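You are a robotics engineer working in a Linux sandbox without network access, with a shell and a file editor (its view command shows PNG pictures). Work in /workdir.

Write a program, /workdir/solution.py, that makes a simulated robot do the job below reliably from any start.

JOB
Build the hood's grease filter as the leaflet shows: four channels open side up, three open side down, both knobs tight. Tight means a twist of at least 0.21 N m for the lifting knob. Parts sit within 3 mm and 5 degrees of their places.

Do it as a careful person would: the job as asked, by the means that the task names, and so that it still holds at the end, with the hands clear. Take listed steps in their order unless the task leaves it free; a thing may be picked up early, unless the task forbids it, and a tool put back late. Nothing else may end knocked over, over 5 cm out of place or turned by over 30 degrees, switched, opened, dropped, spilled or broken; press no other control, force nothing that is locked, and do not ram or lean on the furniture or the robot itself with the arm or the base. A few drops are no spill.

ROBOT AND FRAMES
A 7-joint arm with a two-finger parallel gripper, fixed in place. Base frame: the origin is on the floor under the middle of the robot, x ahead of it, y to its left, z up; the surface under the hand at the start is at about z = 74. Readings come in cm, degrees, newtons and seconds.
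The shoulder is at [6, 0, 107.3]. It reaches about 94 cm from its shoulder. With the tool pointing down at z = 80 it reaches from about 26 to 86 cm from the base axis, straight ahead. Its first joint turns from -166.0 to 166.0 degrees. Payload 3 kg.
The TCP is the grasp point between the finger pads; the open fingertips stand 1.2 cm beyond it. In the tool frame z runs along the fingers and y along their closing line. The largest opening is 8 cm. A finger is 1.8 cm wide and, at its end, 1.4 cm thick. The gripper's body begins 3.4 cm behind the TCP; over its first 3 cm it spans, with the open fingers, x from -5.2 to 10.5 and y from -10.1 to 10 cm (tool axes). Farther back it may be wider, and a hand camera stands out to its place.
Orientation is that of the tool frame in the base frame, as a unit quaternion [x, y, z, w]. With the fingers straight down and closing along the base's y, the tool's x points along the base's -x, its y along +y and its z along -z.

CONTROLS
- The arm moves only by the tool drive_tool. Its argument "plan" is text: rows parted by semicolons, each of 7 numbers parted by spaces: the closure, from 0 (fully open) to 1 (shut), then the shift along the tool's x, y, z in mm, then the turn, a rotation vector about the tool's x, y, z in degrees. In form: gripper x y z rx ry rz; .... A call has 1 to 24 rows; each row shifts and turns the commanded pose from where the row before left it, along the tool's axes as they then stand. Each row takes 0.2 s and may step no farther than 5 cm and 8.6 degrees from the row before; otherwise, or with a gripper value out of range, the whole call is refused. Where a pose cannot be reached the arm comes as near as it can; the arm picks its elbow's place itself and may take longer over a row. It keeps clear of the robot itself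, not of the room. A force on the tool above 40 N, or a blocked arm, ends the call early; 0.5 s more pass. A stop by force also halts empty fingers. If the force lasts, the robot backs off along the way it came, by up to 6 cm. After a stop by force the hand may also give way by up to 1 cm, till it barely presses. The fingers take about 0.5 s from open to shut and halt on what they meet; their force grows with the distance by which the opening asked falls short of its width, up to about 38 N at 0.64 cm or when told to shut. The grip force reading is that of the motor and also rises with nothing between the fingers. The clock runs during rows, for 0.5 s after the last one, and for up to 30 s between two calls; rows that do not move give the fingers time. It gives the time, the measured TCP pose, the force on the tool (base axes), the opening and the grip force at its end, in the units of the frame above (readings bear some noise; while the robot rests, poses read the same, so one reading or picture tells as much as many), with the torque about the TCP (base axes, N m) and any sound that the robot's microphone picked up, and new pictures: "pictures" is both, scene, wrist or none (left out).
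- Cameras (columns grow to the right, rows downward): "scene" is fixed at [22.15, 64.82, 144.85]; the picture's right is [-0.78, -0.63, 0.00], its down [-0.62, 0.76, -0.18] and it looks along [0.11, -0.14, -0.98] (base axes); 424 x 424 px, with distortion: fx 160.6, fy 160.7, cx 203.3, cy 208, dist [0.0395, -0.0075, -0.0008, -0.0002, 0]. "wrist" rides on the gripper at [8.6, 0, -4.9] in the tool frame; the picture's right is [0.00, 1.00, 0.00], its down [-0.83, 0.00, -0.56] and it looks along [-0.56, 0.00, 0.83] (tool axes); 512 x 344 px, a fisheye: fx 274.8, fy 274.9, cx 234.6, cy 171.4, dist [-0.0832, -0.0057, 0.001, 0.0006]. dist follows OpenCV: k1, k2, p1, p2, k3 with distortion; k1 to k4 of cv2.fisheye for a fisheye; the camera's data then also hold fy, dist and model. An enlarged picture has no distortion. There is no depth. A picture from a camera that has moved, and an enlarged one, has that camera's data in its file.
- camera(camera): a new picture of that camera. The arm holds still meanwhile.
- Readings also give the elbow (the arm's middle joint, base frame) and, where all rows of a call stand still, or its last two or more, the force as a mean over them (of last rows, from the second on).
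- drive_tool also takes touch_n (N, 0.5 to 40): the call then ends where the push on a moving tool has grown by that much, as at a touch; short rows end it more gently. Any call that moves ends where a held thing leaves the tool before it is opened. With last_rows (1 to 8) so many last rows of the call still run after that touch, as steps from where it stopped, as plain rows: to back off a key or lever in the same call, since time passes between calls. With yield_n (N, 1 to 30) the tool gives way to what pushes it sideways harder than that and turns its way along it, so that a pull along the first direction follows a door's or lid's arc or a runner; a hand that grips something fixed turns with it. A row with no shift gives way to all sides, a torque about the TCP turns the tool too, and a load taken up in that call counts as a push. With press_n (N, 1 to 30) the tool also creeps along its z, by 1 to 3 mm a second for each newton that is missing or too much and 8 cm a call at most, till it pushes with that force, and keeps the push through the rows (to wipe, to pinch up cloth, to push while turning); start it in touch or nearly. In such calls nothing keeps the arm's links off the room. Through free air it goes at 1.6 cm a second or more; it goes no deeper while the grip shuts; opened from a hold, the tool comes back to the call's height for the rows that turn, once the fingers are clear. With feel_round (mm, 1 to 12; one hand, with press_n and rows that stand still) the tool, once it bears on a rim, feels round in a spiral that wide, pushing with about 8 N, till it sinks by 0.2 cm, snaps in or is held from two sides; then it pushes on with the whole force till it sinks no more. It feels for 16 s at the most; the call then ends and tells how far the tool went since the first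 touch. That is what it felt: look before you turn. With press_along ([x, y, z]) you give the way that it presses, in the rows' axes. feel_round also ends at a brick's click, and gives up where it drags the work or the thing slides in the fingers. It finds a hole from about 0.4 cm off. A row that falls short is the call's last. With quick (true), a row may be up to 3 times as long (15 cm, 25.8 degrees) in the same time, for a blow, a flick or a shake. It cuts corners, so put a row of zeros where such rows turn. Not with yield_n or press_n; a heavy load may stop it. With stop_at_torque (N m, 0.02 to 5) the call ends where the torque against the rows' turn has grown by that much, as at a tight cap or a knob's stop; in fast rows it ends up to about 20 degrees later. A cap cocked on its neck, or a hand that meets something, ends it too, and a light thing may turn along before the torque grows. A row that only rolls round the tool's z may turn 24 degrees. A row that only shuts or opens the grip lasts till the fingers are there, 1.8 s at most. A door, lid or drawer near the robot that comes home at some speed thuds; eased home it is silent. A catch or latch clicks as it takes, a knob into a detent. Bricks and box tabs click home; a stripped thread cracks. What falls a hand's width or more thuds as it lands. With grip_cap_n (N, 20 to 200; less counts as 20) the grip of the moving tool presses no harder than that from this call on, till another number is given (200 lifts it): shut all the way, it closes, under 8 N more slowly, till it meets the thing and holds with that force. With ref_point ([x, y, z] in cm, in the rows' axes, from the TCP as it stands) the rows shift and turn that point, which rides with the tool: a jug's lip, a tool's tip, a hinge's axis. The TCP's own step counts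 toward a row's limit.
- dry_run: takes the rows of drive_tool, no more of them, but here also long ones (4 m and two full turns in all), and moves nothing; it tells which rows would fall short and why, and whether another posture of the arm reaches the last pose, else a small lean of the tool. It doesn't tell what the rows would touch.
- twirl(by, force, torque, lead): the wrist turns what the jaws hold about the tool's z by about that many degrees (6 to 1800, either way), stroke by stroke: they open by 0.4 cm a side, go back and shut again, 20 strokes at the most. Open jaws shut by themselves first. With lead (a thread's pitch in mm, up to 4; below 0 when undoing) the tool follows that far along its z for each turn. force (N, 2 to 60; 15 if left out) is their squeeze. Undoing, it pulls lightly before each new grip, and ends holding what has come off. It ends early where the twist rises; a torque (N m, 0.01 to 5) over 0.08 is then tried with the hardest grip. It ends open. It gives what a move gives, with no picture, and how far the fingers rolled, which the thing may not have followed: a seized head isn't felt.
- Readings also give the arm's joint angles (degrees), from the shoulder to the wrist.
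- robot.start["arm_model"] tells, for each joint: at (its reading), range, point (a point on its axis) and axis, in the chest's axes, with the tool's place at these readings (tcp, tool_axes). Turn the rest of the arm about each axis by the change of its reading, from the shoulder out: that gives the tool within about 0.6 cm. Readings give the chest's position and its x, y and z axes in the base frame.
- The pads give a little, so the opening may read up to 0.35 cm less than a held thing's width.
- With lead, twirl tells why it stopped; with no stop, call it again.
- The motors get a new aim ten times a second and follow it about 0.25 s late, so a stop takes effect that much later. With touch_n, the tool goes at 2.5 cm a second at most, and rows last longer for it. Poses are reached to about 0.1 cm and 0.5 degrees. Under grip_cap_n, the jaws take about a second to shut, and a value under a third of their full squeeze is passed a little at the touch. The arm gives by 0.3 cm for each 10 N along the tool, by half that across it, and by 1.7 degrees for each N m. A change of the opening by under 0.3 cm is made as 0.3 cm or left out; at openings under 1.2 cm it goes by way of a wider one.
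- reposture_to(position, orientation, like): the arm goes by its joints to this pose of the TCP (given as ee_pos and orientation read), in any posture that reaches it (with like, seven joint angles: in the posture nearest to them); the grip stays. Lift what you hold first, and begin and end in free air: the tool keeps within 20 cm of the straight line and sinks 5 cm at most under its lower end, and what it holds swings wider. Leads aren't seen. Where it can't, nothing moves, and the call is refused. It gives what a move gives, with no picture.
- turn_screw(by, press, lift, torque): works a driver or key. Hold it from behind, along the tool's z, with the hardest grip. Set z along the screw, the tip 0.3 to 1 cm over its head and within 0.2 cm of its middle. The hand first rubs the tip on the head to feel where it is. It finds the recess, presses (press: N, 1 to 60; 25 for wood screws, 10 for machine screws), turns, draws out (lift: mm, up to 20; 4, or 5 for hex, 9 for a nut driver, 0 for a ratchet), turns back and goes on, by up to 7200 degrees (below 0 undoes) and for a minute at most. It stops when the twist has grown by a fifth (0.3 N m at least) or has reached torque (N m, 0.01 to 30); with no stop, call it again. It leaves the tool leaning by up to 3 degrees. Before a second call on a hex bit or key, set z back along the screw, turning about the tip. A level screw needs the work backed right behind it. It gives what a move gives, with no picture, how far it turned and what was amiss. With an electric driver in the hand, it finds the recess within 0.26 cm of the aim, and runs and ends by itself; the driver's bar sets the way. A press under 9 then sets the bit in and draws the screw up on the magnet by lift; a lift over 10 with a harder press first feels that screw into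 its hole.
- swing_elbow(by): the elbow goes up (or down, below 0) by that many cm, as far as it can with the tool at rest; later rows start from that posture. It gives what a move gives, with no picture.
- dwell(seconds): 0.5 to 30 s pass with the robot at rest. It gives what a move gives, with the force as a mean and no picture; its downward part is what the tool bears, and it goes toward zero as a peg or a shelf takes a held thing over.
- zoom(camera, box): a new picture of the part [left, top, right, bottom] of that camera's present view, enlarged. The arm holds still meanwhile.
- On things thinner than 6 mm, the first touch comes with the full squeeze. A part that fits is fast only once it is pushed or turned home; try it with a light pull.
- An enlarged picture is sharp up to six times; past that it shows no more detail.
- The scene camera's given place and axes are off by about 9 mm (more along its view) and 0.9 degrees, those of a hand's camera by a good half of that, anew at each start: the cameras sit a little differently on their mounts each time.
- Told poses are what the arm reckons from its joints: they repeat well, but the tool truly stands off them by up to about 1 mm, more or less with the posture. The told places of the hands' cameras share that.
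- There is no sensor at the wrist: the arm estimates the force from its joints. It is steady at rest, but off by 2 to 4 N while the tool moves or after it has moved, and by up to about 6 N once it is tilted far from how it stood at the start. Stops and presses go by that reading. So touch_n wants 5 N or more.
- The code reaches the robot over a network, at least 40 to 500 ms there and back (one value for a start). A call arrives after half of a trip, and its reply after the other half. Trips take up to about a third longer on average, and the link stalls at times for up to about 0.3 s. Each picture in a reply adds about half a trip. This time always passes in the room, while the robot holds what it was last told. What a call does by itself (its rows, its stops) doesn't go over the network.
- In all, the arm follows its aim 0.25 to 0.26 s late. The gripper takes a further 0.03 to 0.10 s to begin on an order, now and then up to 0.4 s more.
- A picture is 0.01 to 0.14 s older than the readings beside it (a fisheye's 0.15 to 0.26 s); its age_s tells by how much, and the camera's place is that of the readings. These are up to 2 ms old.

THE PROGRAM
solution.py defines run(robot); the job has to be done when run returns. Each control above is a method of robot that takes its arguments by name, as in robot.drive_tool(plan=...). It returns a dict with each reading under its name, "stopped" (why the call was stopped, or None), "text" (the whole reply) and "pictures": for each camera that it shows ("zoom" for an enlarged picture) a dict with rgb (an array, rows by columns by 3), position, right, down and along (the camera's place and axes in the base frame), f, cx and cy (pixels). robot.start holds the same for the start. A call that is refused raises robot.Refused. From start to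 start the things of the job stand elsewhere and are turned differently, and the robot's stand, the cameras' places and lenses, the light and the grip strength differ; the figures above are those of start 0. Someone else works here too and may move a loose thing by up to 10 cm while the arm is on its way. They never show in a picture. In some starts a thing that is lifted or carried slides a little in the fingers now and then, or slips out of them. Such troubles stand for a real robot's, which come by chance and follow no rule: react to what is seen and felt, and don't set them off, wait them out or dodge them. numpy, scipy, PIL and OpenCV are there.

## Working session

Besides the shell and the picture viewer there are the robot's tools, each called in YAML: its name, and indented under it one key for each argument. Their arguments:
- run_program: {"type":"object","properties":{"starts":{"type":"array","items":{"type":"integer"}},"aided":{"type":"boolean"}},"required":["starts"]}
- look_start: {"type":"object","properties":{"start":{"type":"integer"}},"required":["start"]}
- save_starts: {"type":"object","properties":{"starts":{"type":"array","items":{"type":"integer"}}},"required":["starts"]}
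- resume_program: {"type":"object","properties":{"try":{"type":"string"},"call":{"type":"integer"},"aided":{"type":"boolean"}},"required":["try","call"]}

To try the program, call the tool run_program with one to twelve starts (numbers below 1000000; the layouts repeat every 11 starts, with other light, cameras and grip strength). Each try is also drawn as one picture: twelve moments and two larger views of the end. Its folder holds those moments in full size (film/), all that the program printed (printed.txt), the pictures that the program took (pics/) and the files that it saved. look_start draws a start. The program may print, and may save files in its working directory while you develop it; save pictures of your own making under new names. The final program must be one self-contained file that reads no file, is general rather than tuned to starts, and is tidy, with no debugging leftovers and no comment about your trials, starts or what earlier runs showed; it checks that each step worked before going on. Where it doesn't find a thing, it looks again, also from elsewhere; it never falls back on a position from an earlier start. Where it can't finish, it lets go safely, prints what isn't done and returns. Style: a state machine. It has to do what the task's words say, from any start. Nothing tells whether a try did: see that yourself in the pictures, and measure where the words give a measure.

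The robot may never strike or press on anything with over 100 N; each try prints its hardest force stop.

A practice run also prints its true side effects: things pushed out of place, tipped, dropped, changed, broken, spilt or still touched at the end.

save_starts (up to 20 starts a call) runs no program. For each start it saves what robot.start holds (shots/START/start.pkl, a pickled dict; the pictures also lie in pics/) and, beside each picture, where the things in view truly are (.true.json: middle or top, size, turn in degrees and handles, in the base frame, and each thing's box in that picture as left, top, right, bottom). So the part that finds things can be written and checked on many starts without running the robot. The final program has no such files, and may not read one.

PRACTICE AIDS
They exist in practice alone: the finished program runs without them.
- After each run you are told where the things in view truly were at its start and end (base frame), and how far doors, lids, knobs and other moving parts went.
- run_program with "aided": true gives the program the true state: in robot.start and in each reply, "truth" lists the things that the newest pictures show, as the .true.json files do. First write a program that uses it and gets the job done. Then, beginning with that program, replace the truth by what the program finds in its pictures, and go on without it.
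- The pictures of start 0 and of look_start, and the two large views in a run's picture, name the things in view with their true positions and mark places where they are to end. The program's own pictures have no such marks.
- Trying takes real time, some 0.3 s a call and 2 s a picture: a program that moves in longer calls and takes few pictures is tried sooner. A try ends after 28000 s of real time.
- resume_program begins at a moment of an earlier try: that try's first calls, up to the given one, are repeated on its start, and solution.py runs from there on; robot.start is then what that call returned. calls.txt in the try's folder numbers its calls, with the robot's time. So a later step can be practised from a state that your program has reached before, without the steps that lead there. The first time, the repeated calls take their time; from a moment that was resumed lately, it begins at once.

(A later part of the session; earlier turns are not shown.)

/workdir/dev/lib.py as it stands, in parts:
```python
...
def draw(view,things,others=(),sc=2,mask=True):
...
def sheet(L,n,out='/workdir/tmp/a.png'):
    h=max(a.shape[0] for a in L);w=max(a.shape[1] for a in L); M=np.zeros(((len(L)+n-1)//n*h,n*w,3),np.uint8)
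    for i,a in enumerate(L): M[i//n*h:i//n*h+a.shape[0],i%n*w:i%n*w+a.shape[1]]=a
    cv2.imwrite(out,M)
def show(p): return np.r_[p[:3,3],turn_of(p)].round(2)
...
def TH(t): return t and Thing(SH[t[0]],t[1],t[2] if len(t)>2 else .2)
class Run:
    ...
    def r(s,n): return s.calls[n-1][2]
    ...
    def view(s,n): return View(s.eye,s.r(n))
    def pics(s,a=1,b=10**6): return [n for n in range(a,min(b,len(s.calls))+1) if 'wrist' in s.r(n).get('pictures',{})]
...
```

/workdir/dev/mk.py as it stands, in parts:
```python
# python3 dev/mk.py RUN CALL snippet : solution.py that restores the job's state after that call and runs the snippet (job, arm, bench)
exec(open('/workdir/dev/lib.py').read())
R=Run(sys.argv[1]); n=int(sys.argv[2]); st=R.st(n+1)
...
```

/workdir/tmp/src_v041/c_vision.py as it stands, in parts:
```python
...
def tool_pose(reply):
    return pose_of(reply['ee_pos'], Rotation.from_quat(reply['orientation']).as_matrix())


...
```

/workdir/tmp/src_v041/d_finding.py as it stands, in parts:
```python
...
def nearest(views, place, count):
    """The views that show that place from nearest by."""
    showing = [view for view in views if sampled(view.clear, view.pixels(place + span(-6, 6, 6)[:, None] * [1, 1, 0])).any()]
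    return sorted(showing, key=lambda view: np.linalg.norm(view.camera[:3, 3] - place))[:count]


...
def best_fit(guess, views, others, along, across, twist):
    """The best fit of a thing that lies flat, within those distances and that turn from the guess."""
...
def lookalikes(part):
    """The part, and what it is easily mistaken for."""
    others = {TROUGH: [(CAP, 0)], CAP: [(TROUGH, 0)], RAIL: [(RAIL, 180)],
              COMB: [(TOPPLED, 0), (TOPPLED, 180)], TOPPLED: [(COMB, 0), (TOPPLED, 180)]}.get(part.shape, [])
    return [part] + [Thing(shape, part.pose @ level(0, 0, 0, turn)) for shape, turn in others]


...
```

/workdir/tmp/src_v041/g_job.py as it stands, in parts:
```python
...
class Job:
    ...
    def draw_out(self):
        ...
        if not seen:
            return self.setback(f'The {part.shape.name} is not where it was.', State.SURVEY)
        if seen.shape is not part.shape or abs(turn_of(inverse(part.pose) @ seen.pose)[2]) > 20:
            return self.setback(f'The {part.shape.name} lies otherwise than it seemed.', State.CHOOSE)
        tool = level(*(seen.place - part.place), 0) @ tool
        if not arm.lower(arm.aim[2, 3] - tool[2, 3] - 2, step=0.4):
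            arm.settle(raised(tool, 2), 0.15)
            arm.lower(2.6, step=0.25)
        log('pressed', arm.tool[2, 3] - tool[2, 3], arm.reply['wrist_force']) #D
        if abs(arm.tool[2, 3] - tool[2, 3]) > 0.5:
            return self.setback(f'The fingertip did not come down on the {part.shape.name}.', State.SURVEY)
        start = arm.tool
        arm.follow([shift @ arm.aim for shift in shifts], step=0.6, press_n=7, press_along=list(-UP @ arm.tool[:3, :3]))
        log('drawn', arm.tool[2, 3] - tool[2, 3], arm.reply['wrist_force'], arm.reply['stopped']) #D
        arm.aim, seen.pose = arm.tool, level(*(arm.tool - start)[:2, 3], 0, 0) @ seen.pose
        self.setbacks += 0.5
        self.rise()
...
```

```bash
cd /workdir; cat dev/lib.py | head -60; cat dev/rec.py; sed -n '/^138 /,/^260 /p' runs/041_start51/log.txt | cut -c1-220 | head -80
```

```text
import glob,pickle,sys,time,os
import numpy as np
np.set_printoptions(suppress=True,linewidth=200,precision=3)
for f in sorted(glob.glob('/workdir/src/[a-x]_*.py')): exec(compile(open(f).read(),f,'exec'))
def data(n): return pickle.load(open(sorted(glob.glob(f'/workdir/runs/*_start{n}/data.pkl'))[-1],'rb'))
def draw(view,things,others=(),sc=2,mask=True):
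    im=view.rgb.copy()
    if mask: im[...,2]+=60*(1-view.clear)
    im=cv2.resize(np.clip(im,0,255).astype(np.uint8)[...,::-1],None,fx=sc,fy=sc,interpolation=cv2.INTER_CUBIC)
    for t in things:
        _,px,n,_=view.edges(t,[o for o in others if o is not t])
        ag=view.agreement(t.shape.colour,px[:,None]+n[:,None]*np.array([-1.,0,1])[:,None],n[:,None]).max(1) if len(px) else []
        for (u,v),a in zip((px+.5)*sc-.5,ag): cv2.circle(im,(int(round(u)),int(round(v))),1,(0,255,0) if a>.4 else (255,0,255),-1)
    return im
def sheet(L,n,out='/workdir/tmp/a.png'):
    h=max(a.shape[0] for a in L);w=max(a.shape[1] for a in L); M=np.zeros(((len(L)+n-1)//n*h,n*w,3),np.uint8)
    for i,a in enumerate(L): M[i//n*h:i//n*h+a.shape[0],i%n*w:i%n*w+a.shape[1]]=a
    cv2.imwrite(out,M)
def show(p): return np.r_[p[:3,3],turn_of(p)].round(2)
SH={s.name:s for s in (FRAME,LEAFLET,TROUGH,CAP,COMB,RAIL,KNOB,TOPPLED)}
def TH(t): return t and Thing(SH[t[0]],t[1],t[2] if len(t)>2 else .2)
class Run:
    def __init__(s,name):
        s.dir=(glob.glob(f'/workdir/runs/{name}') or sorted(glob.glob(f'/workdir/runs/{name}*')))[-1]; s.start,s.calls=pickle.load(open(s.dir+'/data.pkl','rb')); s.eye=Eye(s.start if 'wrist' in s.start.get('pictures',{}) else next(c[2] for c in s.calls if 'wrist' in c[2].get('pictures',{}))); s.eye.mount=[c for c in s.calls if c[3]][-1][3]['mount'] if any(c[3] for c in s.calls) else s.eye.told
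    def r(s,n): return s.calls[n-1][2]
    def st(s,n): return s.calls[min(n-1,len(s.calls)-1)][3]
    def view(s,n): return View(s.eye,s.r(n))
    def pics(s,a=1,b=10**6): return [n for n in range(a,min(b,len(s.calls))+1) if 'wrist' in s.r(n).get('pictures',{})]
    def held(s,n,k=0):
        h=TH(s.st(n+k)['held']); return h and Thing(h.shape,tool_pose(s.r(n))@h.pose)
    def frame(s,n): return Thing(assembled([TH(t) for t in s.st(n)['filled']]),s.st(n)['frame'][1])
    def raw(s,n,sc=1):
        im=cv2.resize(s.r(n)['pictures']['wrist']['rgb'][...,::-1],None,fx=sc,fy=sc,interpolation=cv2.INTER_CUBIC); cv2.putText(im,'%d %s'%(n,s.st(n)['state'][1] if s.st(n) else ''),(4,16),0,.55,(0,255,255),1); return im
def log(*a): pass

import pickle, time, traceback
LOG = []; CALLS = []
def fmt(v):
    if isinstance(v, tuple) and len(v) == 2 and all(getattr(a, 'shape', None) == (4, 4) for a in v): return 'd' + fmt(inverse(v[0]) @ v[1])
    if getattr(v, 'shape', None) == (4, 4): return fmt(np.r_[v[:3, 3], turn_of(v)])
    if isinstance(v, (np.ndarray, list)): return '[' + ' '.join('%.2f' % a for a in np.ravel(v)) + ']'
    if isinstance(v, (float, np.floating)): return '%.2f' % v
    return str(v)
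def log(*a): LOG.append('%d ' % len(CALLS) + ' '.join(map(fmt, a)))
class Recorder:
    def __init__(s, robot): s.r = robot; s.start = robot.start; s.Refused = robot.Refused; s.t0 = time.time()
    def __getattr__(s, name):
        def call(**k):
            import sys
            f = sys._getframe(1); job = None; names = []
            while f:
                if isinstance(f.f_locals.get('self'), Job): job = f.f_locals['self']; names.append(f.f_code.co_name)
                f = f.f_back
            r = getattr(s.r, name)(**k); b = job.bench if job else None
            T = lambda t: t and (t.shape.name, t.pose.copy(), t.margin)
            st = job and dict(state=names[::-1], mount=job.arm.eye.mount, frame=T(b.frame), leaflet=T(b.leaflet), loose=[T(t) for t in b.loose], filled=[T(t) for t in b.filled], held=T(job.held), stray=T(job.stray),
                              plan=job.plan and (T(job.plan.part), job.plan.grip, T(job.plan.seat), job.plan.turn, job.plan.spin), outline=b.outline)
            CALLS.append((name, k, r, st))
            if r.get('stopped') and 'as much as was asked' not in r['stopped'] and 'torque asked' not in r['stopped']: log('STOP', name, r['stopped'][:150])
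            if 'sound' in r['text'] or 'heard' in r['text']: log('SOUND', [l for l in r['text'].split('\n') if 'sound' in l or 'heard' in l][0])
            if 'out of reach' in r['text'] and name == 'drive_tool': log('REACH', [l for l in r['text'].split('\n') if 'out of reach' in l][0])
            return r
        return call
    def save(s):
        log('real time', time.time() - s.t0, 'robot time', CALLS[-1][2].get('time_s') if CALLS else 0, traceback.format_exc())
        open('log.txt', 'w').write('\n'.join(LOG) + '\n'); pickle.dump((s.start, CALLS), open('data.pkl', 'wb'))
138 STOP drive_tool stopped in row 4: the held thing left the tool; the commanded pose is now the measured one
138 LOST [10.38 72.86 84.03 165.28 -71.30 -0.36] [-3.20 34.95 10.03 -142.62 109.72 0.35] stopped in row 4: the held thing left the tool; the commanded pose is now the measured one
138 SETBACK The spacer comb slipped out of the fingers.
138 == SEARCH 4
143 stray  comb0.32  comb0.32  comb0.31  comb0.31  comb0.31
143 found spacer comb [12.02 71.27 74.03 -0.68 0.25 -46.58] [-2.52 32.77 0.03 -0.62 0.43 -75.05] 0.32 5
143 == CHOOSE 4
143 == PICK 4
144 again spacer comb d[-0.01 -0.03 0.00 0.00 0.00 -0.18] 0.36
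146 again spacer comb d[0.05 0.03 0.00 0.00 0.00 0.17] 0.37
149 gripped 1.32 42.70 d[-0.00 -0.02 -0.13 0.11 0.05 0.09]
151 held d[-0.01 -0.01 -0.12 0.09 0.05 -0.06] 0.85
151 == CARRY 4
153 held d[-0.02 -0.01 -0.09 0.09 0.05 -0.11] 0.82
154 held d[-0.02 -0.01 -0.08 0.06 0.05 -0.09] 0.83
154 frame d[-0.00 0.05 0.00 0.00 0.00 -0.14] [0.85 0.85]
154 == INSERT 4
166 inserted spacer comb [0.00 -6.00 1.90] 0.14 0.08 d[-0.01 -0.02 -0.06 -0.16 -0.10 0.07] [-0.10 -0.40 -1.90]
167 == VERIFY 4
170 verify 2 d[-0.06 0.03 0.16 0.51 0.32 0.20] 0.24 0.80
170 == CHOOSE 5
170 == DRAW_OUT 5
170 draw spacer comb [12.45 83.10 75.96 180.00 -0.00 -24.00] 3 [-3.40 -5.10 0.00]
171 again spacer comb d[-0.01 0.01 0.00 0.00 0.00 -0.14] 0.27
174 pressed -0.48 [-0.60 0.70 -0.40]
175 drawn -0.48 [8.00 1.30 6.30] None
177 again spacer comb d[-0.05 -1.24 0.00 0.00 0.00 0.26] -0.50
177 SETBACK The spacer comb did not follow the finger.
177 == SURVEY 5
183 parts 0.85  rail[60.6 28.2]0.38 down)[37.  22.8]0.37 down)[47.5 13.5]0.35 down)[ 4.1 55.1]0.33 side)[23.  86.8]0.26  rail[70.7 34.3]0.25  knob[66.4  8.7]0.20  knob[50.3  2.3]0.18  knob[-17.2  20.8]0.02 e up)[-23.3  6
183 == CHOOSE 5
183 == DRAW_OUT 5
183 draw spacer comb (on its side) [17.47 86.70 77.39 225.25 28.28 -28.28] 5 [-8.50 -8.50 0.00]
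184 again spacer comb (on its side) d[-0.23 -0.40 0.00 0.00 0.00 0.46] 0.28
187 pressed -0.51 [1.00 -1.70 -1.70]
187 SETBACK The fingertip did not come down on the spacer comb (on its side).
189 == SURVEY 5
191 untwist [50.40 -38.40 -37.70 153.90 -25.80 60.70 20.60]
197 parts 0.84  rail[60.6 28.2]0.38 down)[37.  22.8]0.37 down)[47.6 13.5]0.35 down)[ 4.1 55.1]0.34 side)[23.  86.8]0.27  rail[70.8 34.3]0.26  knob[66.5  8.7]0.20  knob[50.4  2.3]0.18 e up)[ 90.  -11.5]0.03 e up)[-23.2  6
197 == CHOOSE 5
197 == DRAW_OUT 5
197 draw spacer comb (on its side) [17.47 86.66 77.39 225.25 28.28 -28.28] 5 [-8.50 -8.50 0.00]
198 again spacer comb (on its side) d[-0.26 -0.38 0.00 0.00 0.00 0.28] 0.27
201 pressed -0.55 [0.90 0.10 -0.90]
201 SETBACK The fingertip did not come down on the spacer comb (on its side).
203 == SURVEY 5
209 parts 0.83  rail[60.6 28.2]0.38 down)[37.  22.8]0.36 down)[47.6 13.5]0.35 down)[ 4.1 55.1]0.34 side)[22.9 86.9]0.28  rail[70.7 34.3]0.26  knob[66.4  8.7]0.20  knob[50.3  2.3]0.19 e up)[39.1 89.4]0.14  knob[-17.2  20.
209 == CHOOSE 5
209 == DRAW_OUT 5
209 draw spacer comb (on its side) [17.41 86.74 77.39 225.25 28.28 -28.28] 6 [-10.20 -8.50 0.00]
210 again spacer comb (on its side) d[-0.23 -0.54 0.00 0.00 0.00 -0.09] 0.29
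213 pressed -0.52 [-0.70 -1.20 -2.60]
213 SETBACK The fingertip did not come down on the spacer comb (on its side).
215 == SURVEY 5
221 parts 0.81  rail[60.6 28.2]0.38 down)[37.  22.8]0.36 down)[47.6 13.5]0.35 down)[ 4.1 55.1]0.33  comb[22.8 87.3]0.27  rail[70.8 34.3]0.24  knob[66.4  8.7]0.20  knob[50.3  2.2]0.19 e up)[39.1 89.4]0.15  knob[-17.2  20.
221 == CHOOSE 5
221 == DRAW_OUT 5
221 draw spacer comb [11.90 86.22 77.11 180.00 -0.00 -32.00] 6 [-3.40 -10.20 0.00]
222 again spacer comb d[-0.17 -0.33 0.00 0.00 0.00 -0.50] 0.29
225 pressed 0.10 [0.00 1.40 -1.40]
227 drawn 0.08 [0.00 2.60 6.40] None
229 again spacer comb d[-0.00 -0.02 0.00 0.00 0.00 0.04] 0.32
229 == CHOOSE 5
229 == PICK 5
230 again spacer comb d[-0.01 -0.04 0.00 0.00 0.00 0.01] 0.36
232 again spacer comb d[0.01 0.01 0.00 0.00 0.00 0.07] 0.33
235 gripped 1.32 43.10 d[-0.02 0.00 -0.12 -0.22 0.24 -0.07]
237 held d[0.02 -0.01 -0.11 -0.21 0.24 -0.07] 0.88
237 == CARRY 5
239 held d[0.00 -0.01 -0.09 -0.21 0.24 -0.06] 0.84
240 held d[0.00 -0.01 -0.07 -0.22 0.24 -0.05] 0.83
240 frame d[0.01 -0.03 0.00 0.00 0.00 -0.00] [0.88 0.87]
240 == INSERT 5
247 inserted spacer comb [0.00 6.00 1.90] 0.11 0.06 d[0.01 0.00 -0.05 -0.02 -0.08 -0.11] [2.20 -2.20 0.80]
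248 == VERIFY 5
251 verify 2 d[-0.02 0.03 0.10 0.31 0.39 0.13] 0.19 0.82
251 == CHOOSE 6
251 == PICK 6
252 again channel (open side down) d[-0.08 0.02 0.00 0.00 0.00 0.14] 0.35
254 again channel (open side down) d[-0.02 -0.01 0.00 0.00 0.00 0.07] 0.34
```

```bash
cd /workdir; cat > tmp/v1.py <<'E'
exec(open('/workdir/dev/lib.py').read())
R=Run('041_start51')
ps=R.pics(170,230); print(ps)
L=[]
for n in (171,177,184,198,210,222):
    st=R.st(n+1)
    th=[TH(t) for t in st['loose'] if 'comb' in t[0]]
    im=draw(R.view(n),th,sc=1.5,mask=False); cv2.putText(im,str(n),(4,20),0,.7,(0,255,255),2); L.append(im)
    print(n,[ (t.shape.name,show(t.pose)) for t in th], show(tool_pose(R.r(n))))
sheet(L,2)
for n in range(171,178): print(n,R.calls[n-1][0],show(tool_pose(R.r(n))),R.r(n)['wrist_force'],R.r(n)['stopped'])
E
python3 tmp/v1.py
```

```text
[170, 171, 177, 179, 180, 181, 182, 183, 184, 191, 194, 195, 196, 197, 198, 205, 206, 207, 208, 209, 210, 217, 218, 219, 220, 221, 222, 229, 230]
171 [('spacer comb', array([18.38, 83.41, 74.  ,  0.  ,  0.  ,  6.  ]))] [  12.48   83.06   84.08 -108.85  118.39   23.35]
177 [] [   9.07   78.05   84.01 -109.21  118.09   23.19]
184 [('spacer comb (on its side)', array([22.8 , 86.39, 74.  ,  0.  ,  0.  ,  5.82]))] [  17.51   86.7    84.   -126.58   62.32   16.82]
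198 [('spacer comb (on its side)', array([22.77, 86.4 , 74.  ,  0.  ,  0.  ,  5.87]))] [  17.5    86.66   83.98 -126.74   62.55   16.69]
210 [('spacer comb (on its side)', array([22.75, 86.33, 74.  ,  0.  ,  0.  ,  5.66]))] [  17.44   86.7    83.96 -127.02   62.08   16.38]
222 [('spacer comb', array([22.7 , 86.93, 74.  ,  0.  ,  0.  ,  5.65]))] [  11.96   86.17   83.98 -104.99  112.35   30.09]
171 drive_tool [  12.48   83.06   84.08 -108.85  118.39   23.35] [0.3, -0.1, -2.2] None
172 drive_tool [  12.47   83.15   78.11 -108.85  118.39   23.35] [2.3, -0.9, -0.7] None
173 drive_tool [  12.47   83.16   78.13 -109.35  117.9    23.51] [2.4, -1.2, -1.1] None
174 drive_tool [  12.43   83.16   75.48 -109.35  117.9    23.51] [-0.6, 0.7, -0.4] None
175 drive_tool [   9.47   78.21   75.48 -108.85  117.88   23.48] [8.0, 1.3, 6.3] None
176 drive_tool [   9.03   78.01   76.37 -109.21  118.09   23.19] [1.8, -0.7, -3.2] None
177 drive_tool [   9.07   78.05   84.01 -109.21  118.09   23.19] [1.2, -1.3, -1.4] None
```

View /workdir/tmp/a.png

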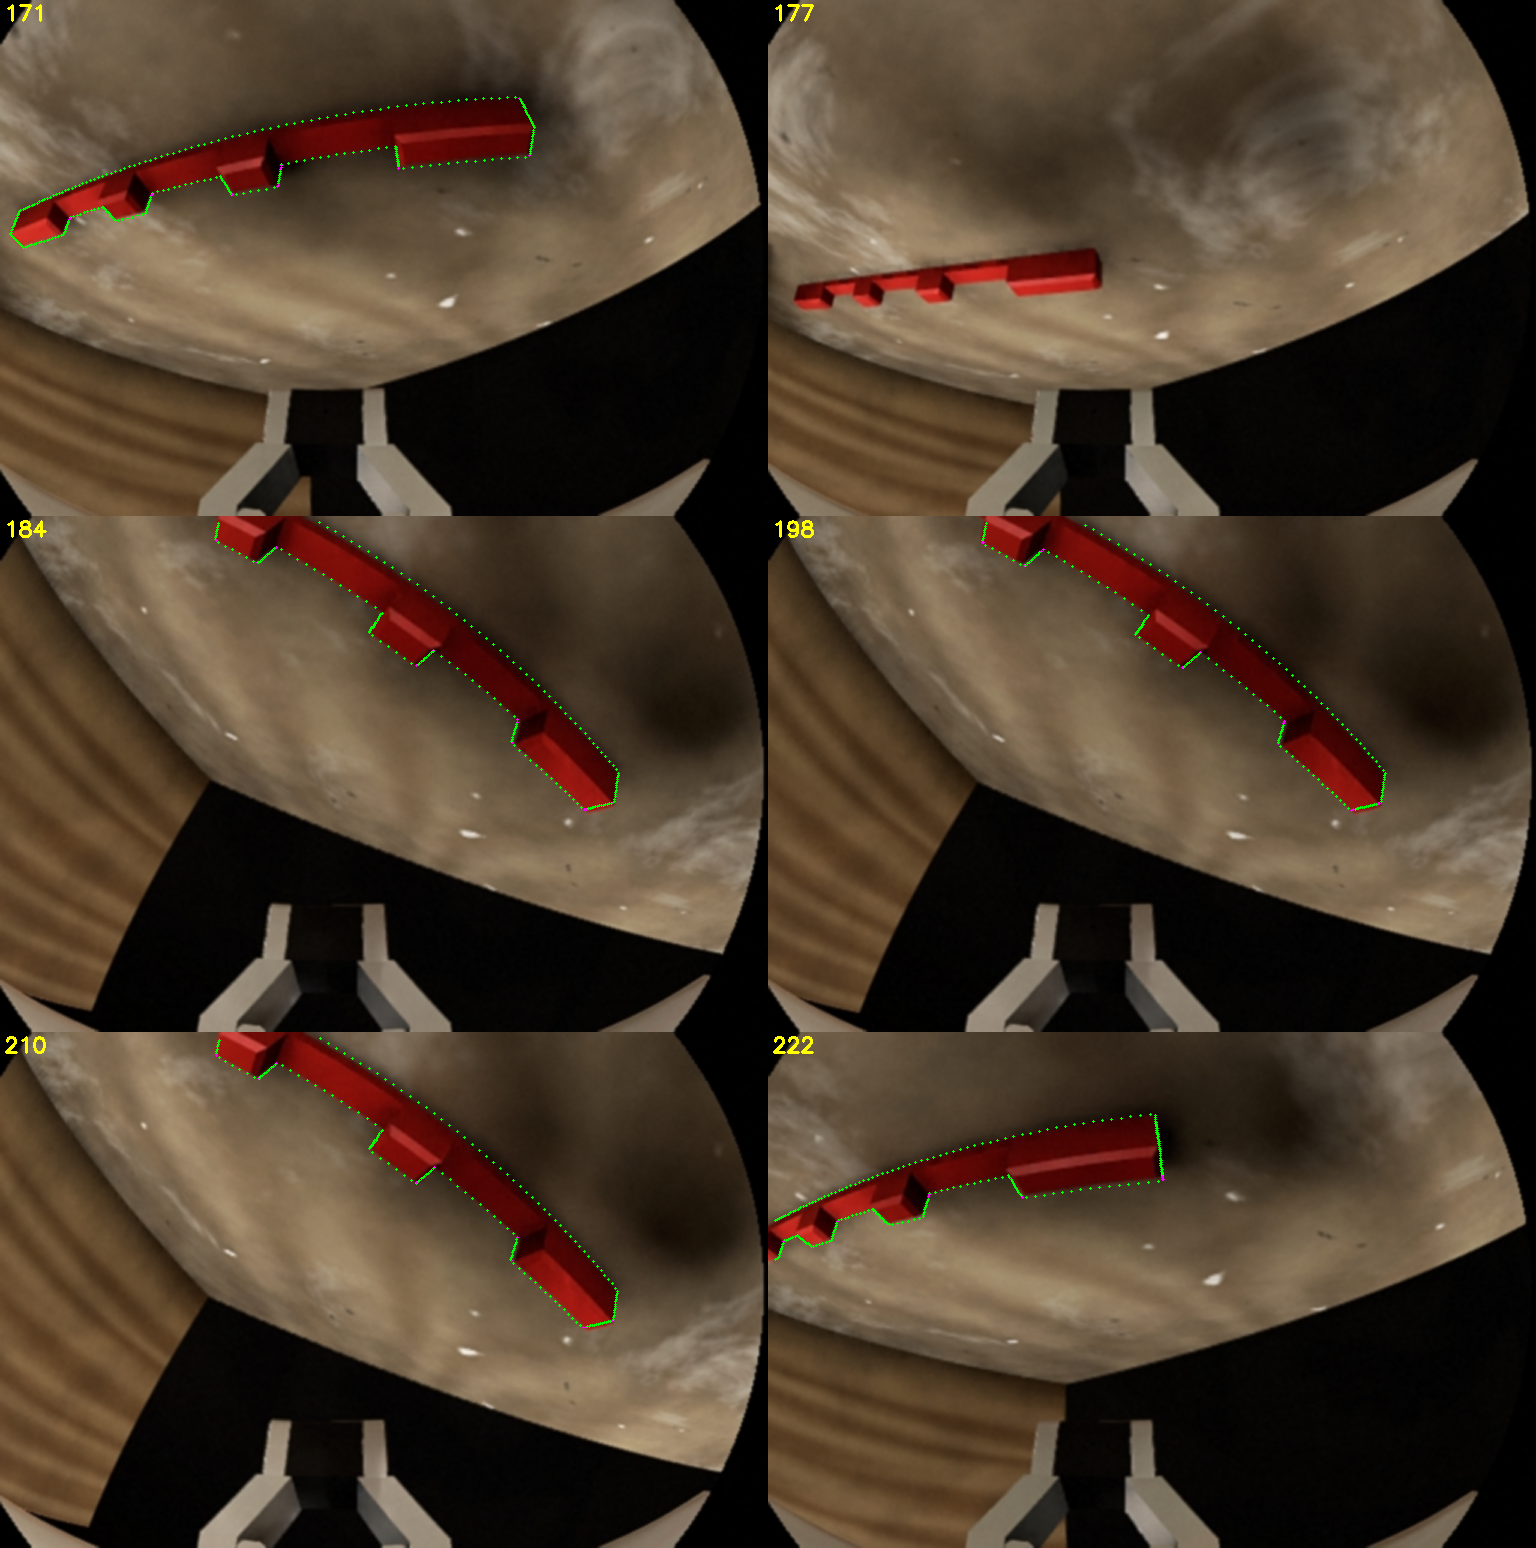

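```bash
cd /workdir; cat > tmp/v2.py <<'E'
exec(open('/workdir/dev/lib.py').read())
R=Run('041_start51')
for n,sv in ((184,range(179,184)),(198,(191,194,195,196,197)),(210,range(205,210)),(222,range(217,222))):
    st=R.st(n)
    part=[TH(t) for t in st['loose'] if 'comb' in t[0]][0]
    v=R.view(n); svs=nearest([R.view(k) for k in sv],part.place,3)
    for name,views,al in (('close',[v],12.7),('survey',svs,6),('both',[v]+svs,6)):
        print(n,name,[(f.shape.name[-5:],round(f.margin,2),show(f.pose)[[0,1,5]]) for f in [best_fit(g,views,[],al,1.5,9) for g in lookalikes(part)]])
E
python3 tmp/v2.py; grep -h "side)" runs/0[34]*/log.txt | grep -v "^[0-9]* parts" | cut -c1-140 | head -40
```

```text
184 close [('side)', np.float64(0.28), array([22.8 , 86.39,  5.82])), (' comb', np.float64(0.31), array([22.77, 86.8 ,  5.71])), ('side)', np.float64(-0.19), array([  22.56,   86.47, -179.66]))]
184 survey [('side)', np.float64(0.21), array([22.99, 86.84,  5.3 ])), (' comb', np.float64(0.2), array([22.85, 87.33,  5.31])), ('side)', np.float64(0.01), array([  22.9 ,   87.77, -174.87]))]
184 both [('side)', np.float64(0.22), array([22.85, 86.54,  6.53])), (' comb', np.float64(0.22), array([22.77, 87.06,  7.  ])), ('side)', np.float64(-0.04), array([  22.77,   87.51, -174.  ]))]
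198 close [('side)', np.float64(0.27), array([22.77, 86.4 ,  5.87])), (' comb', np.float64(0.29), array([22.74, 86.87,  6.02])), ('side)', np.float64(-0.2), array([  22.52,   86.46, -179.73]))]
198 survey [('side)', np.float64(0.22), array([23.01, 86.82,  5.56])), (' comb', np.float64(0.2), array([22.88, 87.3 ,  5.71])), ('side)', np.float64(0.02), array([  22.9 ,   87.82, -174.47]))]
198 both [('side)', np.float64(0.22), array([22.85, 86.52,  6.43])), (' comb', np.float64(0.22), array([22.83, 87.07,  7.07])), ('side)', np.float64(-0.04), array([  22.82,   87.52, -173.98]))]
210 close [('side)', np.float64(0.29), array([22.75, 86.33,  5.66])), (' comb', np.float64(0.31), array([22.73, 86.77,  5.77])), ('side)', np.float64(-0.2), array([  22.54,   86.41, -179.74]))]
210 survey [('side)', np.float64(0.23), array([22.93, 86.9 ,  5.79])), (' comb', np.float64(0.21), array([22.82, 87.36,  5.83])), ('side)', np.float64(0.02), array([  22.82,   87.93, -174.21]))]
210 both [('side)', np.float64(0.23), array([22.82, 86.47,  6.48])), (' comb', np.float64(0.22), array([22.76, 86.97,  6.83])), ('side)', np.float64(-0.04), array([  22.77,   87.63, -173.03]))]
222 close [(' comb', np.float64(0.29), array([22.7 , 86.93,  5.65])), ('side)', np.float64(0.22), array([22.74, 86.49,  5.73])), ('side)', np.float64(-0.19), array([  22.79,   86.75, -178.69]))]
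222 survey [(' comb', np.float64(0.21), array([22.86, 87.34,  6.19])), ('side)', np.float64(0.23), array([22.96, 86.86,  6.24])), ('side)', np.float64(0.02), array([  22.85,   87.86, -173.83]))]
222 both [(' comb', np.float64(0.22), array([22.71, 86.99,  5.87])), ('side)', np.float64(0.22), array([22.83, 86.56,  6.02])), ('side)', np.float64(-0.04), array([  22.65,   87.6 , -174.25]))]
7 stray side)0.23 side)0.23 side)0.23 side)0.20  comb0.18
7 found spacer comb (on its side) [57.40 51.08 74.24 -0.25 1.04 98.55] [14.49 30.12 0.24 -0.18 1.04 91.50] 0.23 5
11 again spacer comb (on its side) d[0.07 -0.07 0.00 0.00 0.00 -0.43] 0.17
22 again spacer comb (on its side) d[0.03 -0.03 0.00 0.00 0.00 -0.01] 0.19
23 again spacer comb (on its side) d[-0.01 0.03 0.00 0.00 0.00 0.33] 0.17
34 again spacer comb (on its side) d[0.01 0.03 0.00 0.00 0.00 -0.23] 0.19
35 again spacer comb (on its side) d[0.01 0.00 0.00 0.00 0.00 -0.15] 0.17
46 again spacer comb (on its side) d[-0.12 0.09 0.00 0.00 0.00 0.25] 0.18
7 stray side)0.23 side)0.22  comb0.19 side)0.19 side)0.17
7 found spacer comb (on its side) [57.41 51.10 74.14 -0.54 -0.62 98.48] [14.51 30.14 0.14 -0.57 -0.58 91.43] 0.23 5
11 again spacer comb (on its side) d[0.02 -0.12 0.00 0.00 0.00 -0.63] 0.17
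21 again spacer comb (on its side) d[-0.07 -0.26 0.00 0.00 0.00 0.74] -0.02
7 stray side)0.23  comb0.23 side)0.23 side)0.19 side)0.19
7 found spacer comb (on its side) [57.42 51.11 74.18 -0.82 -1.94 98.49] [14.52 30.14 0.18 -0.92 -1.85 91.44] 0.23 5
7 draw spacer comb (on its side) [58.04 51.20 76.54 143.97 -0.00 18.00] 14 [1.38 0.21 -0.00]
11 again spacer comb (on its side) d[0.02 -0.13 0.00 0.00 0.00 -0.60] 0.23
157 draw spacer comb (on its side) [35.15 73.91 76.54 236.15 18.00 -0.00] 14 [-1.15 -0.80 -0.00]
158 SETBACK The spacer comb (on its side) lies otherwise than it seemed.
123 draw spacer comb (on its side) [35.42 73.89 76.54 236.03 18.00 -0.00] 14 [-1.16 -0.79 -0.00]
124 SETBACK The spacer comb (on its side) lies otherwise than it seemed.
147 draw spacer comb (on its side) [18.60 82.83 76.54 284.30 18.00 -0.00] 14 [0.14 -1.39 -0.00]
149 SETBACK The spacer comb (on its side) lies otherwise than it seemed.
183 draw spacer comb (on its side) [17.47 86.70 77.39 225.25 28.28 -28.28] 5 [-8.50 -8.50 0.00]
184 again spacer comb (on its side) d[-0.23 -0.40 0.00 0.00 0.00 0.46] 0.28
187 SETBACK The fingertip did not come down on the spacer comb (on its side).
197 draw spacer comb (on its side) [17.47 86.66 77.39 225.25 28.28 -28.28] 5 [-8.50 -8.50 0.00]
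198 again spacer comb (on its side) d[-0.26 -0.38 0.00 0.00 0.00 0.28] 0.27
201 SETBACK The fingertip did not come down on the spacer comb (on its side).
209 draw spacer comb (on its side) [17.41 86.74 77.39 225.25 28.28 -28.28] 6 [-10.20 -8.50 0.00]
210 again spacer comb (on its side) d[-0.23 -0.54 0.00 0.00 0.00 -0.09] 0.29
213 SETBACK The fingertip did not come down on the spacer comb (on its side).
161 draw spacer comb (on its side) [68.43 52.69 76.54 302.29 18.00 -0.00] 14 [-0.42 -1.33 -0.00]
163 SETBACK The spacer comb (on its side) lies otherwise than it seemed.
```

```bash
cd /workdir; for s in 44 45 46 47 48 49 50 51 52 53 54; do echo "== $s"; grep -E -B2 -A2 "STOP|SOUND|REACH" runs/041_start$s/log.txt | cut -c1-170 | head -24; done
```

```text
== 44
71 frame d[0.03 0.04 0.00 0.00 0.00 0.22] [0.82]
71 == INSERT 2
79 STOP drive_tool stopped in row 24: the force on the tool passed its limit at 40 N (the readings are from after the stop); the commanded pose is now the measured one
79 inserted channel (open side up) [-3.00 0.00 0.30] 0.06 0.08 d[-0.07 0.01 -0.06 -0.03 0.04 0.04] [-0.70 0.70 -0.60]
80 == VERIFY 2
--
283 inserted end rail [0.00 10.10 4.10] 2.50 0.01 d[-0.11 -0.05 -2.49 0.00 -0.11 -0.29] [0.10 -1.00 0.50]
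285 PRESSED 2.49 d[-0.11 -0.05 -2.49 -0.32 -0.22 -0.39]
286 STOP drive_tool stopped in row 8: it sank and bears again, or is held from two sides; the commanded pose is now the measured one
286 FELT 0.09 d[-0.02 -0.15 -0.09 -0.31 0.15 0.22]
287 == VERIFY 10
== 45
== 46
== 47
191 again channel (open side down) d[-0.01 -0.01 0.00 0.00 0.00 0.05] 0.35
194 gripped 3.94 46.40 d[-0.01 -0.01 -0.12 0.11 -0.04 0.16]
195 STOP drive_tool stopped in row 6: the held thing left the tool; the commanded pose is now the measured one
196 LOST [54.32 13.13 84.01 64.80 -167.93 -0.18] [32.16 -4.53 10.01 121.87 -132.41 -0.17] None
196 SETBACK The channel (open side down) slipped out of the fingers.
--
421 inserted lifting knob [0.00 10.80 5.00] 1.10 0.43 d[0.01 -0.02 -1.52 0.19 0.23 0.01] [-0.40 0.80 1.00]
423 PRESSED 0.67 d[0.01 -0.04 -1.52 0.28 0.16 0.01]
424 STOP drive_tool stopped in row 8: it sank and bears again, or is held from two sides; the commanded pose is now the measured one
424 FELT -0.22 d[0.22 -0.02 -0.63 -0.01 -0.05 -0.08]
424 == TIGHTEN 12
== 48
29 held d[-0.03 0.05 0.03 -0.15 0.05 0.19] 0.67
29 == CARRY 0
30 STOP drive_tool stopped in row 7: the held thing left the tool; the commanded pose is now the measured one
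30 LOST [20.83 39.16 84.05 -122.53 131.70 0.18] [-7.05 8.73 10.05 -64.09 168.05 0.10] stopped in row 7: the held thing left the tool; the commanded pose is now the measur
30 SETBACK The channel (open side up) slipped out of the fingers.
== 49
28 frame d[0.07 0.05 0.00 0.00 0.00 -0.19] [0.69]
28 == INSERT 0
39 STOP drive_tool stopped in row 24: the force on the tool passed its limit at 40 N (the readings are from after the stop); the commanded pose is now the measured one
39 inserted channel (open side up) [-9.00 0.00 0.30] -0.08 0.01 d[0.01 0.02 0.08 0.02 -0.35 -0.13] [-0.50 0.30 -1.10]
40 == VERIFY 0
== 50
38 inserted channel (open side up) [-9.00 0.00 0.30] 0.85 0.07 d[-0.01 -0.05 -0.85 -0.14 -0.16 0.03] [-0.10 0.30 -2.10]
40 PRESSED 0.74 d[0.00 -0.02 -0.81 -0.05 0.08 -0.13]
41 STOP drive_tool stopped in row 8: the force on the tool passed its limit at 40 N (the readings are from after the stop); the commanded pose is now the measured one
41 FELT -0.01 d[-0.07 0.08 -0.07 -0.14 -0.16 0.51]
42 == VERIFY 0
--
45 == PICK 1
45 untwist [-20.90 -21.10 41.50 173.60 33.40 26.10 -96.60]
46 REACH out of reach, approached as far as the arm can: row 5 (row 5: the arm would meet the robot's body; short by 1.1 cm and 2.0 degrees)
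47 again channel (open side up) d[-0.07 -0.06 0.00 0.00 0.00 -0.06] 0.42
49 again channel (open side up) d[0.02 0.00 0.00 0.00 0.00 -0.04] 0.42
== 51
133 again spacer comb d[0.06 -0.03 0.00 0.00 0.00 0.14] 0.37
136 gripped 1.33 43.20 d[-0.03 0.02 0.04 0.09 -0.21 0.16]
138 STOP drive_tool stopped in row 4: the held thing left the tool; the commanded pose is now the measured one
138 LOST [10.38 72.86 84.03 165.28 -71.30 -0.36] [-3.20 34.95 10.03 -142.62 109.72 0.35] stopped in row 4: the held thing left the tool; the commanded pose is now the mea
138 SETBACK The spacer comb slipped out of the fingers.
== 52
38 == PICK 1
38 untwist [-30.60 -24.00 49.00 173.60 39.80 28.30 -114.60]
39 REACH out of reach, approached as far as the arm can: row 3 (row 3: the arm would meet the robot's body; short by 0.5 cm and 0.0 degrees)
40 again channel (open side up) d[0.06 0.32 0.00 0.00 0.00 -0.07] 0.15
42 again channel (open side up) d[0.00 -0.12 0.00 0.00 0.00 -0.06] 0.03
== 53
== 54
253 inserted end rail [0.00 -10.10 4.10] 0.15 0.15 d[0.02 -0.02 -0.15 -0.02 0.01 -0.28] [-1.20 0.20 2.10]
254 == VERIFY 9
257 REACH out of reach, approached as far as the arm can: row 4 (row 4: the arm would meet the robot's body; short by 1.4 cm and 0.0 degrees)
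257 verify 2 d[0.06 0.04 0.05 -2.14 -0.10 0.21] 0.13 0.71
257 == CHOOSE 10
--
350 twirl 1.00 2 the twist at the wrist rose to the torque asked for [-0.12 -0.09 0.04] [21.67 29.34 80.73] 1036.10
350 == VERIFY 11
353 REACH out of reach, approached as far as the arm can: row 3 (row 3: the arm would meet the robot's body; short by 0.3 cm and 0.0 degrees)
353 verify 2 d[-0.05 -0.08 -0.16 0.00 0.00 0.00] 0.19 0.87
353 == CHOOSE 12
353 == PICK 12
353 untwist [19.40 -37.90 67.60 173.90 61.00 40.60 -73.30]
354 REACH out of reach, approached as far as the arm can: row 1 (row 1: the arm would meet the robot's body; short by 0.6 cm and 2.0 degrees)
355 again lifting knob d[-0.10 0.13 0.00 0.00 0.00 0.00] 0.14
357 again lifting knob d[-0.02 -0.02 0.00 0.00 0.00 0.00] 0.10
```

```bash
cd /workdir; awk '$1>=28 && $1<=135' runs/041_start48/log.txt | cut -c1-260; echo; awk '$1>=186 && $1<=275' runs/041_start47/log.txt | cut -c1-260
```

```text
29 held d[-0.03 0.05 0.03 -0.15 0.05 0.19] 0.67
29 == CARRY 0
30 STOP drive_tool stopped in row 7: the held thing left the tool; the commanded pose is now the measured one
30 LOST [20.83 39.16 84.05 -122.53 131.70 0.18] [-7.05 8.73 10.05 -64.09 168.05 0.10] stopped in row 7: the held thing left the tool; the commanded pose is now the measured one
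30 SETBACK The channel (open side up) slipped out of the fingers.
30 == SEARCH 0
36 stray e up)0.40 e up)0.40 e up)0.40 e up)0.39 e up)0.13
36 found channel (open side up) [15.22 44.59 74.13 0.08 0.31 -114.58] [-7.30 16.54 0.13 0.23 0.31 -158.70] 0.40 6
36 == CHOOSE 0
36 == PICK 0
37 again channel (open side up) d[0.04 -0.12 0.00 0.00 0.00 -0.00] 0.34
39 again channel (open side up) d[-0.04 -0.02 0.00 0.00 0.00 0.07] 0.27
42 gripped 0.19 39.80 d[0.02 -0.01 -0.04 0.11 -0.04 0.09]
44 held d[0.02 0.04 -0.04 0.10 -0.04 0.33] 0.63
44 == CARRY 0
45 held d[0.04 0.04 0.09 0.05 -0.04 0.28] 0.83
45 frame d[0.06 0.03 0.00 0.00 0.00 0.24] [0.83]
45 == INSERT 0
57 inserted channel (open side up) [-9.00 0.00 0.30] 0.15 0.09 d[-0.01 -0.06 -0.15 0.11 -0.11 -0.14] [-2.00 -2.50 -2.10]
58 == VERIFY 0
61 verify 2 d[-0.06 0.11 0.06 0.19 -0.15 -0.16] 0.15 0.86
61 == CHOOSE 1
61 == PICK 1
61 untwist [86.80 -15.90 -42.50 169.20 -25.80 24.70 -65.10]
65 again channel (open side up) d[-0.02 -0.01 0.00 0.00 0.00 0.29] 0.41
67 again channel (open side up) d[-2.45 1.49 0.00 0.00 0.00 -0.04] 0.41
67 SETBACK The channel (open side up) lies otherwise than it seemed.
69 == CHOOSE 1
69 == PICK 1
70 again channel (open side up) d[0.04 0.01 0.00 0.00 0.00 0.56] 0.38
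72 again channel (open side up) d[-0.04 -0.24 0.00 0.00 0.00 -0.15] 0.11
77 gripped 0.21 38.90 d[0.02 0.04 0.05 -0.09 -0.35 0.16]
79 held d[0.04 0.01 0.10 -0.06 -0.35 -0.21] 0.53
79 == CARRY 1
80 held d[0.04 0.03 0.09 -0.02 -0.35 -0.21] 0.62
80 frame d[-0.12 -0.02 0.00 0.00 0.00 -0.57] [0.83]
80 == INSERT 1
92 inserted channel (open side up) [9.00 0.00 0.30] 0.04 0.10 d[-0.03 -0.09 -0.04 0.16 -0.10 0.04] [-0.70 -1.10 2.10]
93 == VERIFY 1
96 verify 2 d[-0.26 -0.06 0.17 -1.27 -0.57 -0.03] 0.38 0.75
96 == CHOOSE 2
96 == PICK 2
97 again channel (open side up) d[-0.16 -0.03 0.00 0.00 0.00 -0.23] 0.41
99 again channel (open side up) d[-0.01 0.00 0.00 0.00 0.00 -0.13] 0.37
103 gripped 0.21 39.10 d[0.07 0.06 -0.02 0.12 -0.30 0.22]
105 held d[0.06 0.10 0.06 0.08 -0.31 0.46] 0.67
105 == CARRY 2
106 held d[0.08 0.09 0.11 0.11 -0.31 0.17] 0.83
106 frame d[0.06 -0.01 0.00 0.00 0.00 0.44] [0.81]
106 == INSERT 2
118 inserted channel (open side up) [3.00 0.00 0.30] 0.11 0.12 d[-0.04 0.01 -0.11 0.08 -0.05 0.06] [-2.40 1.00 0.20]
119 == VERIFY 2
122 verify 2 d[-0.11 -0.03 0.06 -0.08 -0.07 -0.20] 0.14 0.80
122 == CHOOSE 3
122 SETBACK No channel (open side up) is in sight.
122 == SURVEY 3
126 untwist [13.80 -15.30 36.80 138.50 11.30 54.20 -8.40]
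131 parts 0.88  rail[58.5 26.8]0.38 down)[42.9 21.1]0.35 down)[52.3 10.6]0.35 down)[ 9.2 55.5]0.34  rail[55.2 42.6]0.32  comb[18.8 66.3]0.25  comb[25.1 74. ]0.24  knob[62.9  9.3]0.18  knob[67.   0.6]0.18 e up)[-6.3 74.7]0.09
131 == CHOOSE 3
131 == PICK 3
132 again channel (open side up) d[-0.08 0.02 0.00 0.00 0.00 0.02] 0.30
134 again channel (open side up) d[0.03 0.08 0.00 0.00 0.00 0.47] 0.22

188 verify 2 d[-0.05 -0.00 0.07 0.35 0.17 -0.05] 0.12 0.85
188 == CHOOSE 6
188 == PICK 6
189 again channel (open side down) d[-0.03 0.01 0.00 0.00 0.00 0.03] 0.34
191 again channel (open side down) d[-0.01 -0.01 0.00 0.00 0.00 0.05] 0.35
194 gripped 3.94 46.40 d[-0.01 -0.01 -0.12 0.11 -0.04 0.16]
195 STOP drive_tool stopped in row 6: the held thing left the tool; the commanded pose is now the measured one
196 LOST [54.32 13.13 84.01 64.80 -167.93 -0.18] [32.16 -4.53 10.01 121.87 -132.41 -0.17] None
196 SETBACK The channel (open side down) slipped out of the fingers.
196 == SEARCH 6
202 stray down)0.35 down)0.35 down)0.35 down)0.35 down)0.35
202 found channel (open side down) [55.59 14.11 74.05 -0.50 1.76 -138.33] [32.42 -2.94 0.05 -0.97 1.27 -95.28] 0.35 6
202 == CHOOSE 6
202 == PICK 6
204 again channel (open side down) d[0.03 0.00 0.00 0.00 0.00 0.12] 0.35
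206 again channel (open side down) d[0.00 -0.05 0.00 0.00 0.00 -0.39] 0.34
211 gripped 3.94 45.70 d[0.01 -0.00 -0.01 -0.50 0.31 0.06]
213 held d[-0.04 -0.01 -0.08 -0.49 0.31 0.15] 0.78
213 == CARRY 6
214 held d[-0.02 0.01 -0.02 -0.50 0.31 0.19] 0.79
214 frame d[-0.14 0.09 0.00 0.00 0.00 -0.02] [0.65]
214 == INSERT 6
219 inserted channel (open side down) [0.00 0.00 2.40] 0.02 0.03 d[-0.00 0.01 0.01 -0.02 0.02 0.07] [-0.80 -1.40 0.00]
220 == VERIFY 6
223 verify 2 d[-0.00 -0.07 0.03 -2.11 0.20 0.22] 0.13 0.56
223 == CHOOSE 7
223 == PICK 7
224 again channel (open side down) d[-0.07 0.07 0.00 0.00 0.00 0.03] 0.35
226 again channel (open side down) d[-0.02 -0.01 0.00 0.00 0.00 0.06] 0.35
229 gripped 3.98 45.80 d[0.02 -0.03 0.02 0.05 0.10 0.04]
231 held d[-0.00 0.02 0.01 0.04 0.10 0.14] 0.85
231 == CARRY 7
232 held d[-0.02 0.00 -0.07 0.04 0.11 0.06] 0.75
232 frame d[0.14 -0.05 0.00 0.00 0.00 -0.21] [0.64]
232 == INSERT 7
236 inserted channel (open side down) [-6.00 0.00 2.40] -0.01 0.07 d[-0.03 0.03 0.08 0.14 -0.06 -0.01] [-0.10 0.00 -0.70]
237 == VERIFY 7
240 verify 2 d[-0.03 -0.02 0.14 -2.08 0.98 0.35] 0.32 0.77
240 == CHOOSE 8
240 == DRAW_OUT 8
240 draw channel (open side down) [45.24 24.74 76.80 285.00 0.00 0.00] 3 [5.10 -5.10 0.00]
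241 again channel (open side down) d[-0.01 -0.08 0.00 0.00 0.00 0.23] 0.34
244 pressed -0.68 [0.20 -0.10 -0.90]
244 SETBACK The fingertip did not come down on the channel (open side down).
246 == SURVEY 8
252 parts 0.88  rail[62.7 27.4]0.36 down)[49.2 16.7]0.35  rail[55.  48.8]0.30  knob[70.9  3. ]0.18  knob[75.  14.5]0.17 e up)[-16.3  67.9]0.03
252 == CHOOSE 8
252 == PICK 8
253 again channel (open side down) d[-0.05 0.03 0.00 0.00 0.00 0.11] 0.34
255 again channel (open side down) d[0.01 -0.02 0.00 0.00 0.00 0.00] 0.33
258 gripped 3.98 45.40 d[0.07 -0.04 0.15 -0.21 0.08 -0.09]
260 held d[0.04 -0.02 0.10 -0.22 0.08 -0.03] 0.75
260 == CARRY 8
261 held d[0.05 0.01 0.15 -0.24 0.08 -0.06] 0.84
261 frame d[0.02 0.01 0.00 0.00 0.00 0.19] [0.85]
261 == INSERT 8
265 inserted channel (open side down) [6.00 0.00 2.40] 0.00 0.15 d[0.01 -0.04 0.00 0.17 -0.15 0.19] [0.40 -0.50 0.00]
266 == VERIFY 8
269 verify 2 d[-0.02 -0.01 0.11 -2.60 1.15 0.03] 0.30 0.80
269 == CHOOSE 9
269 == PICK 9
270 again end rail d[-0.00 -0.05 0.00 0.00 0.00 -0.06] 0.40
273 again end rail d[0.02 0.02 0.00 0.00 0.00 -0.16] 0.38
```

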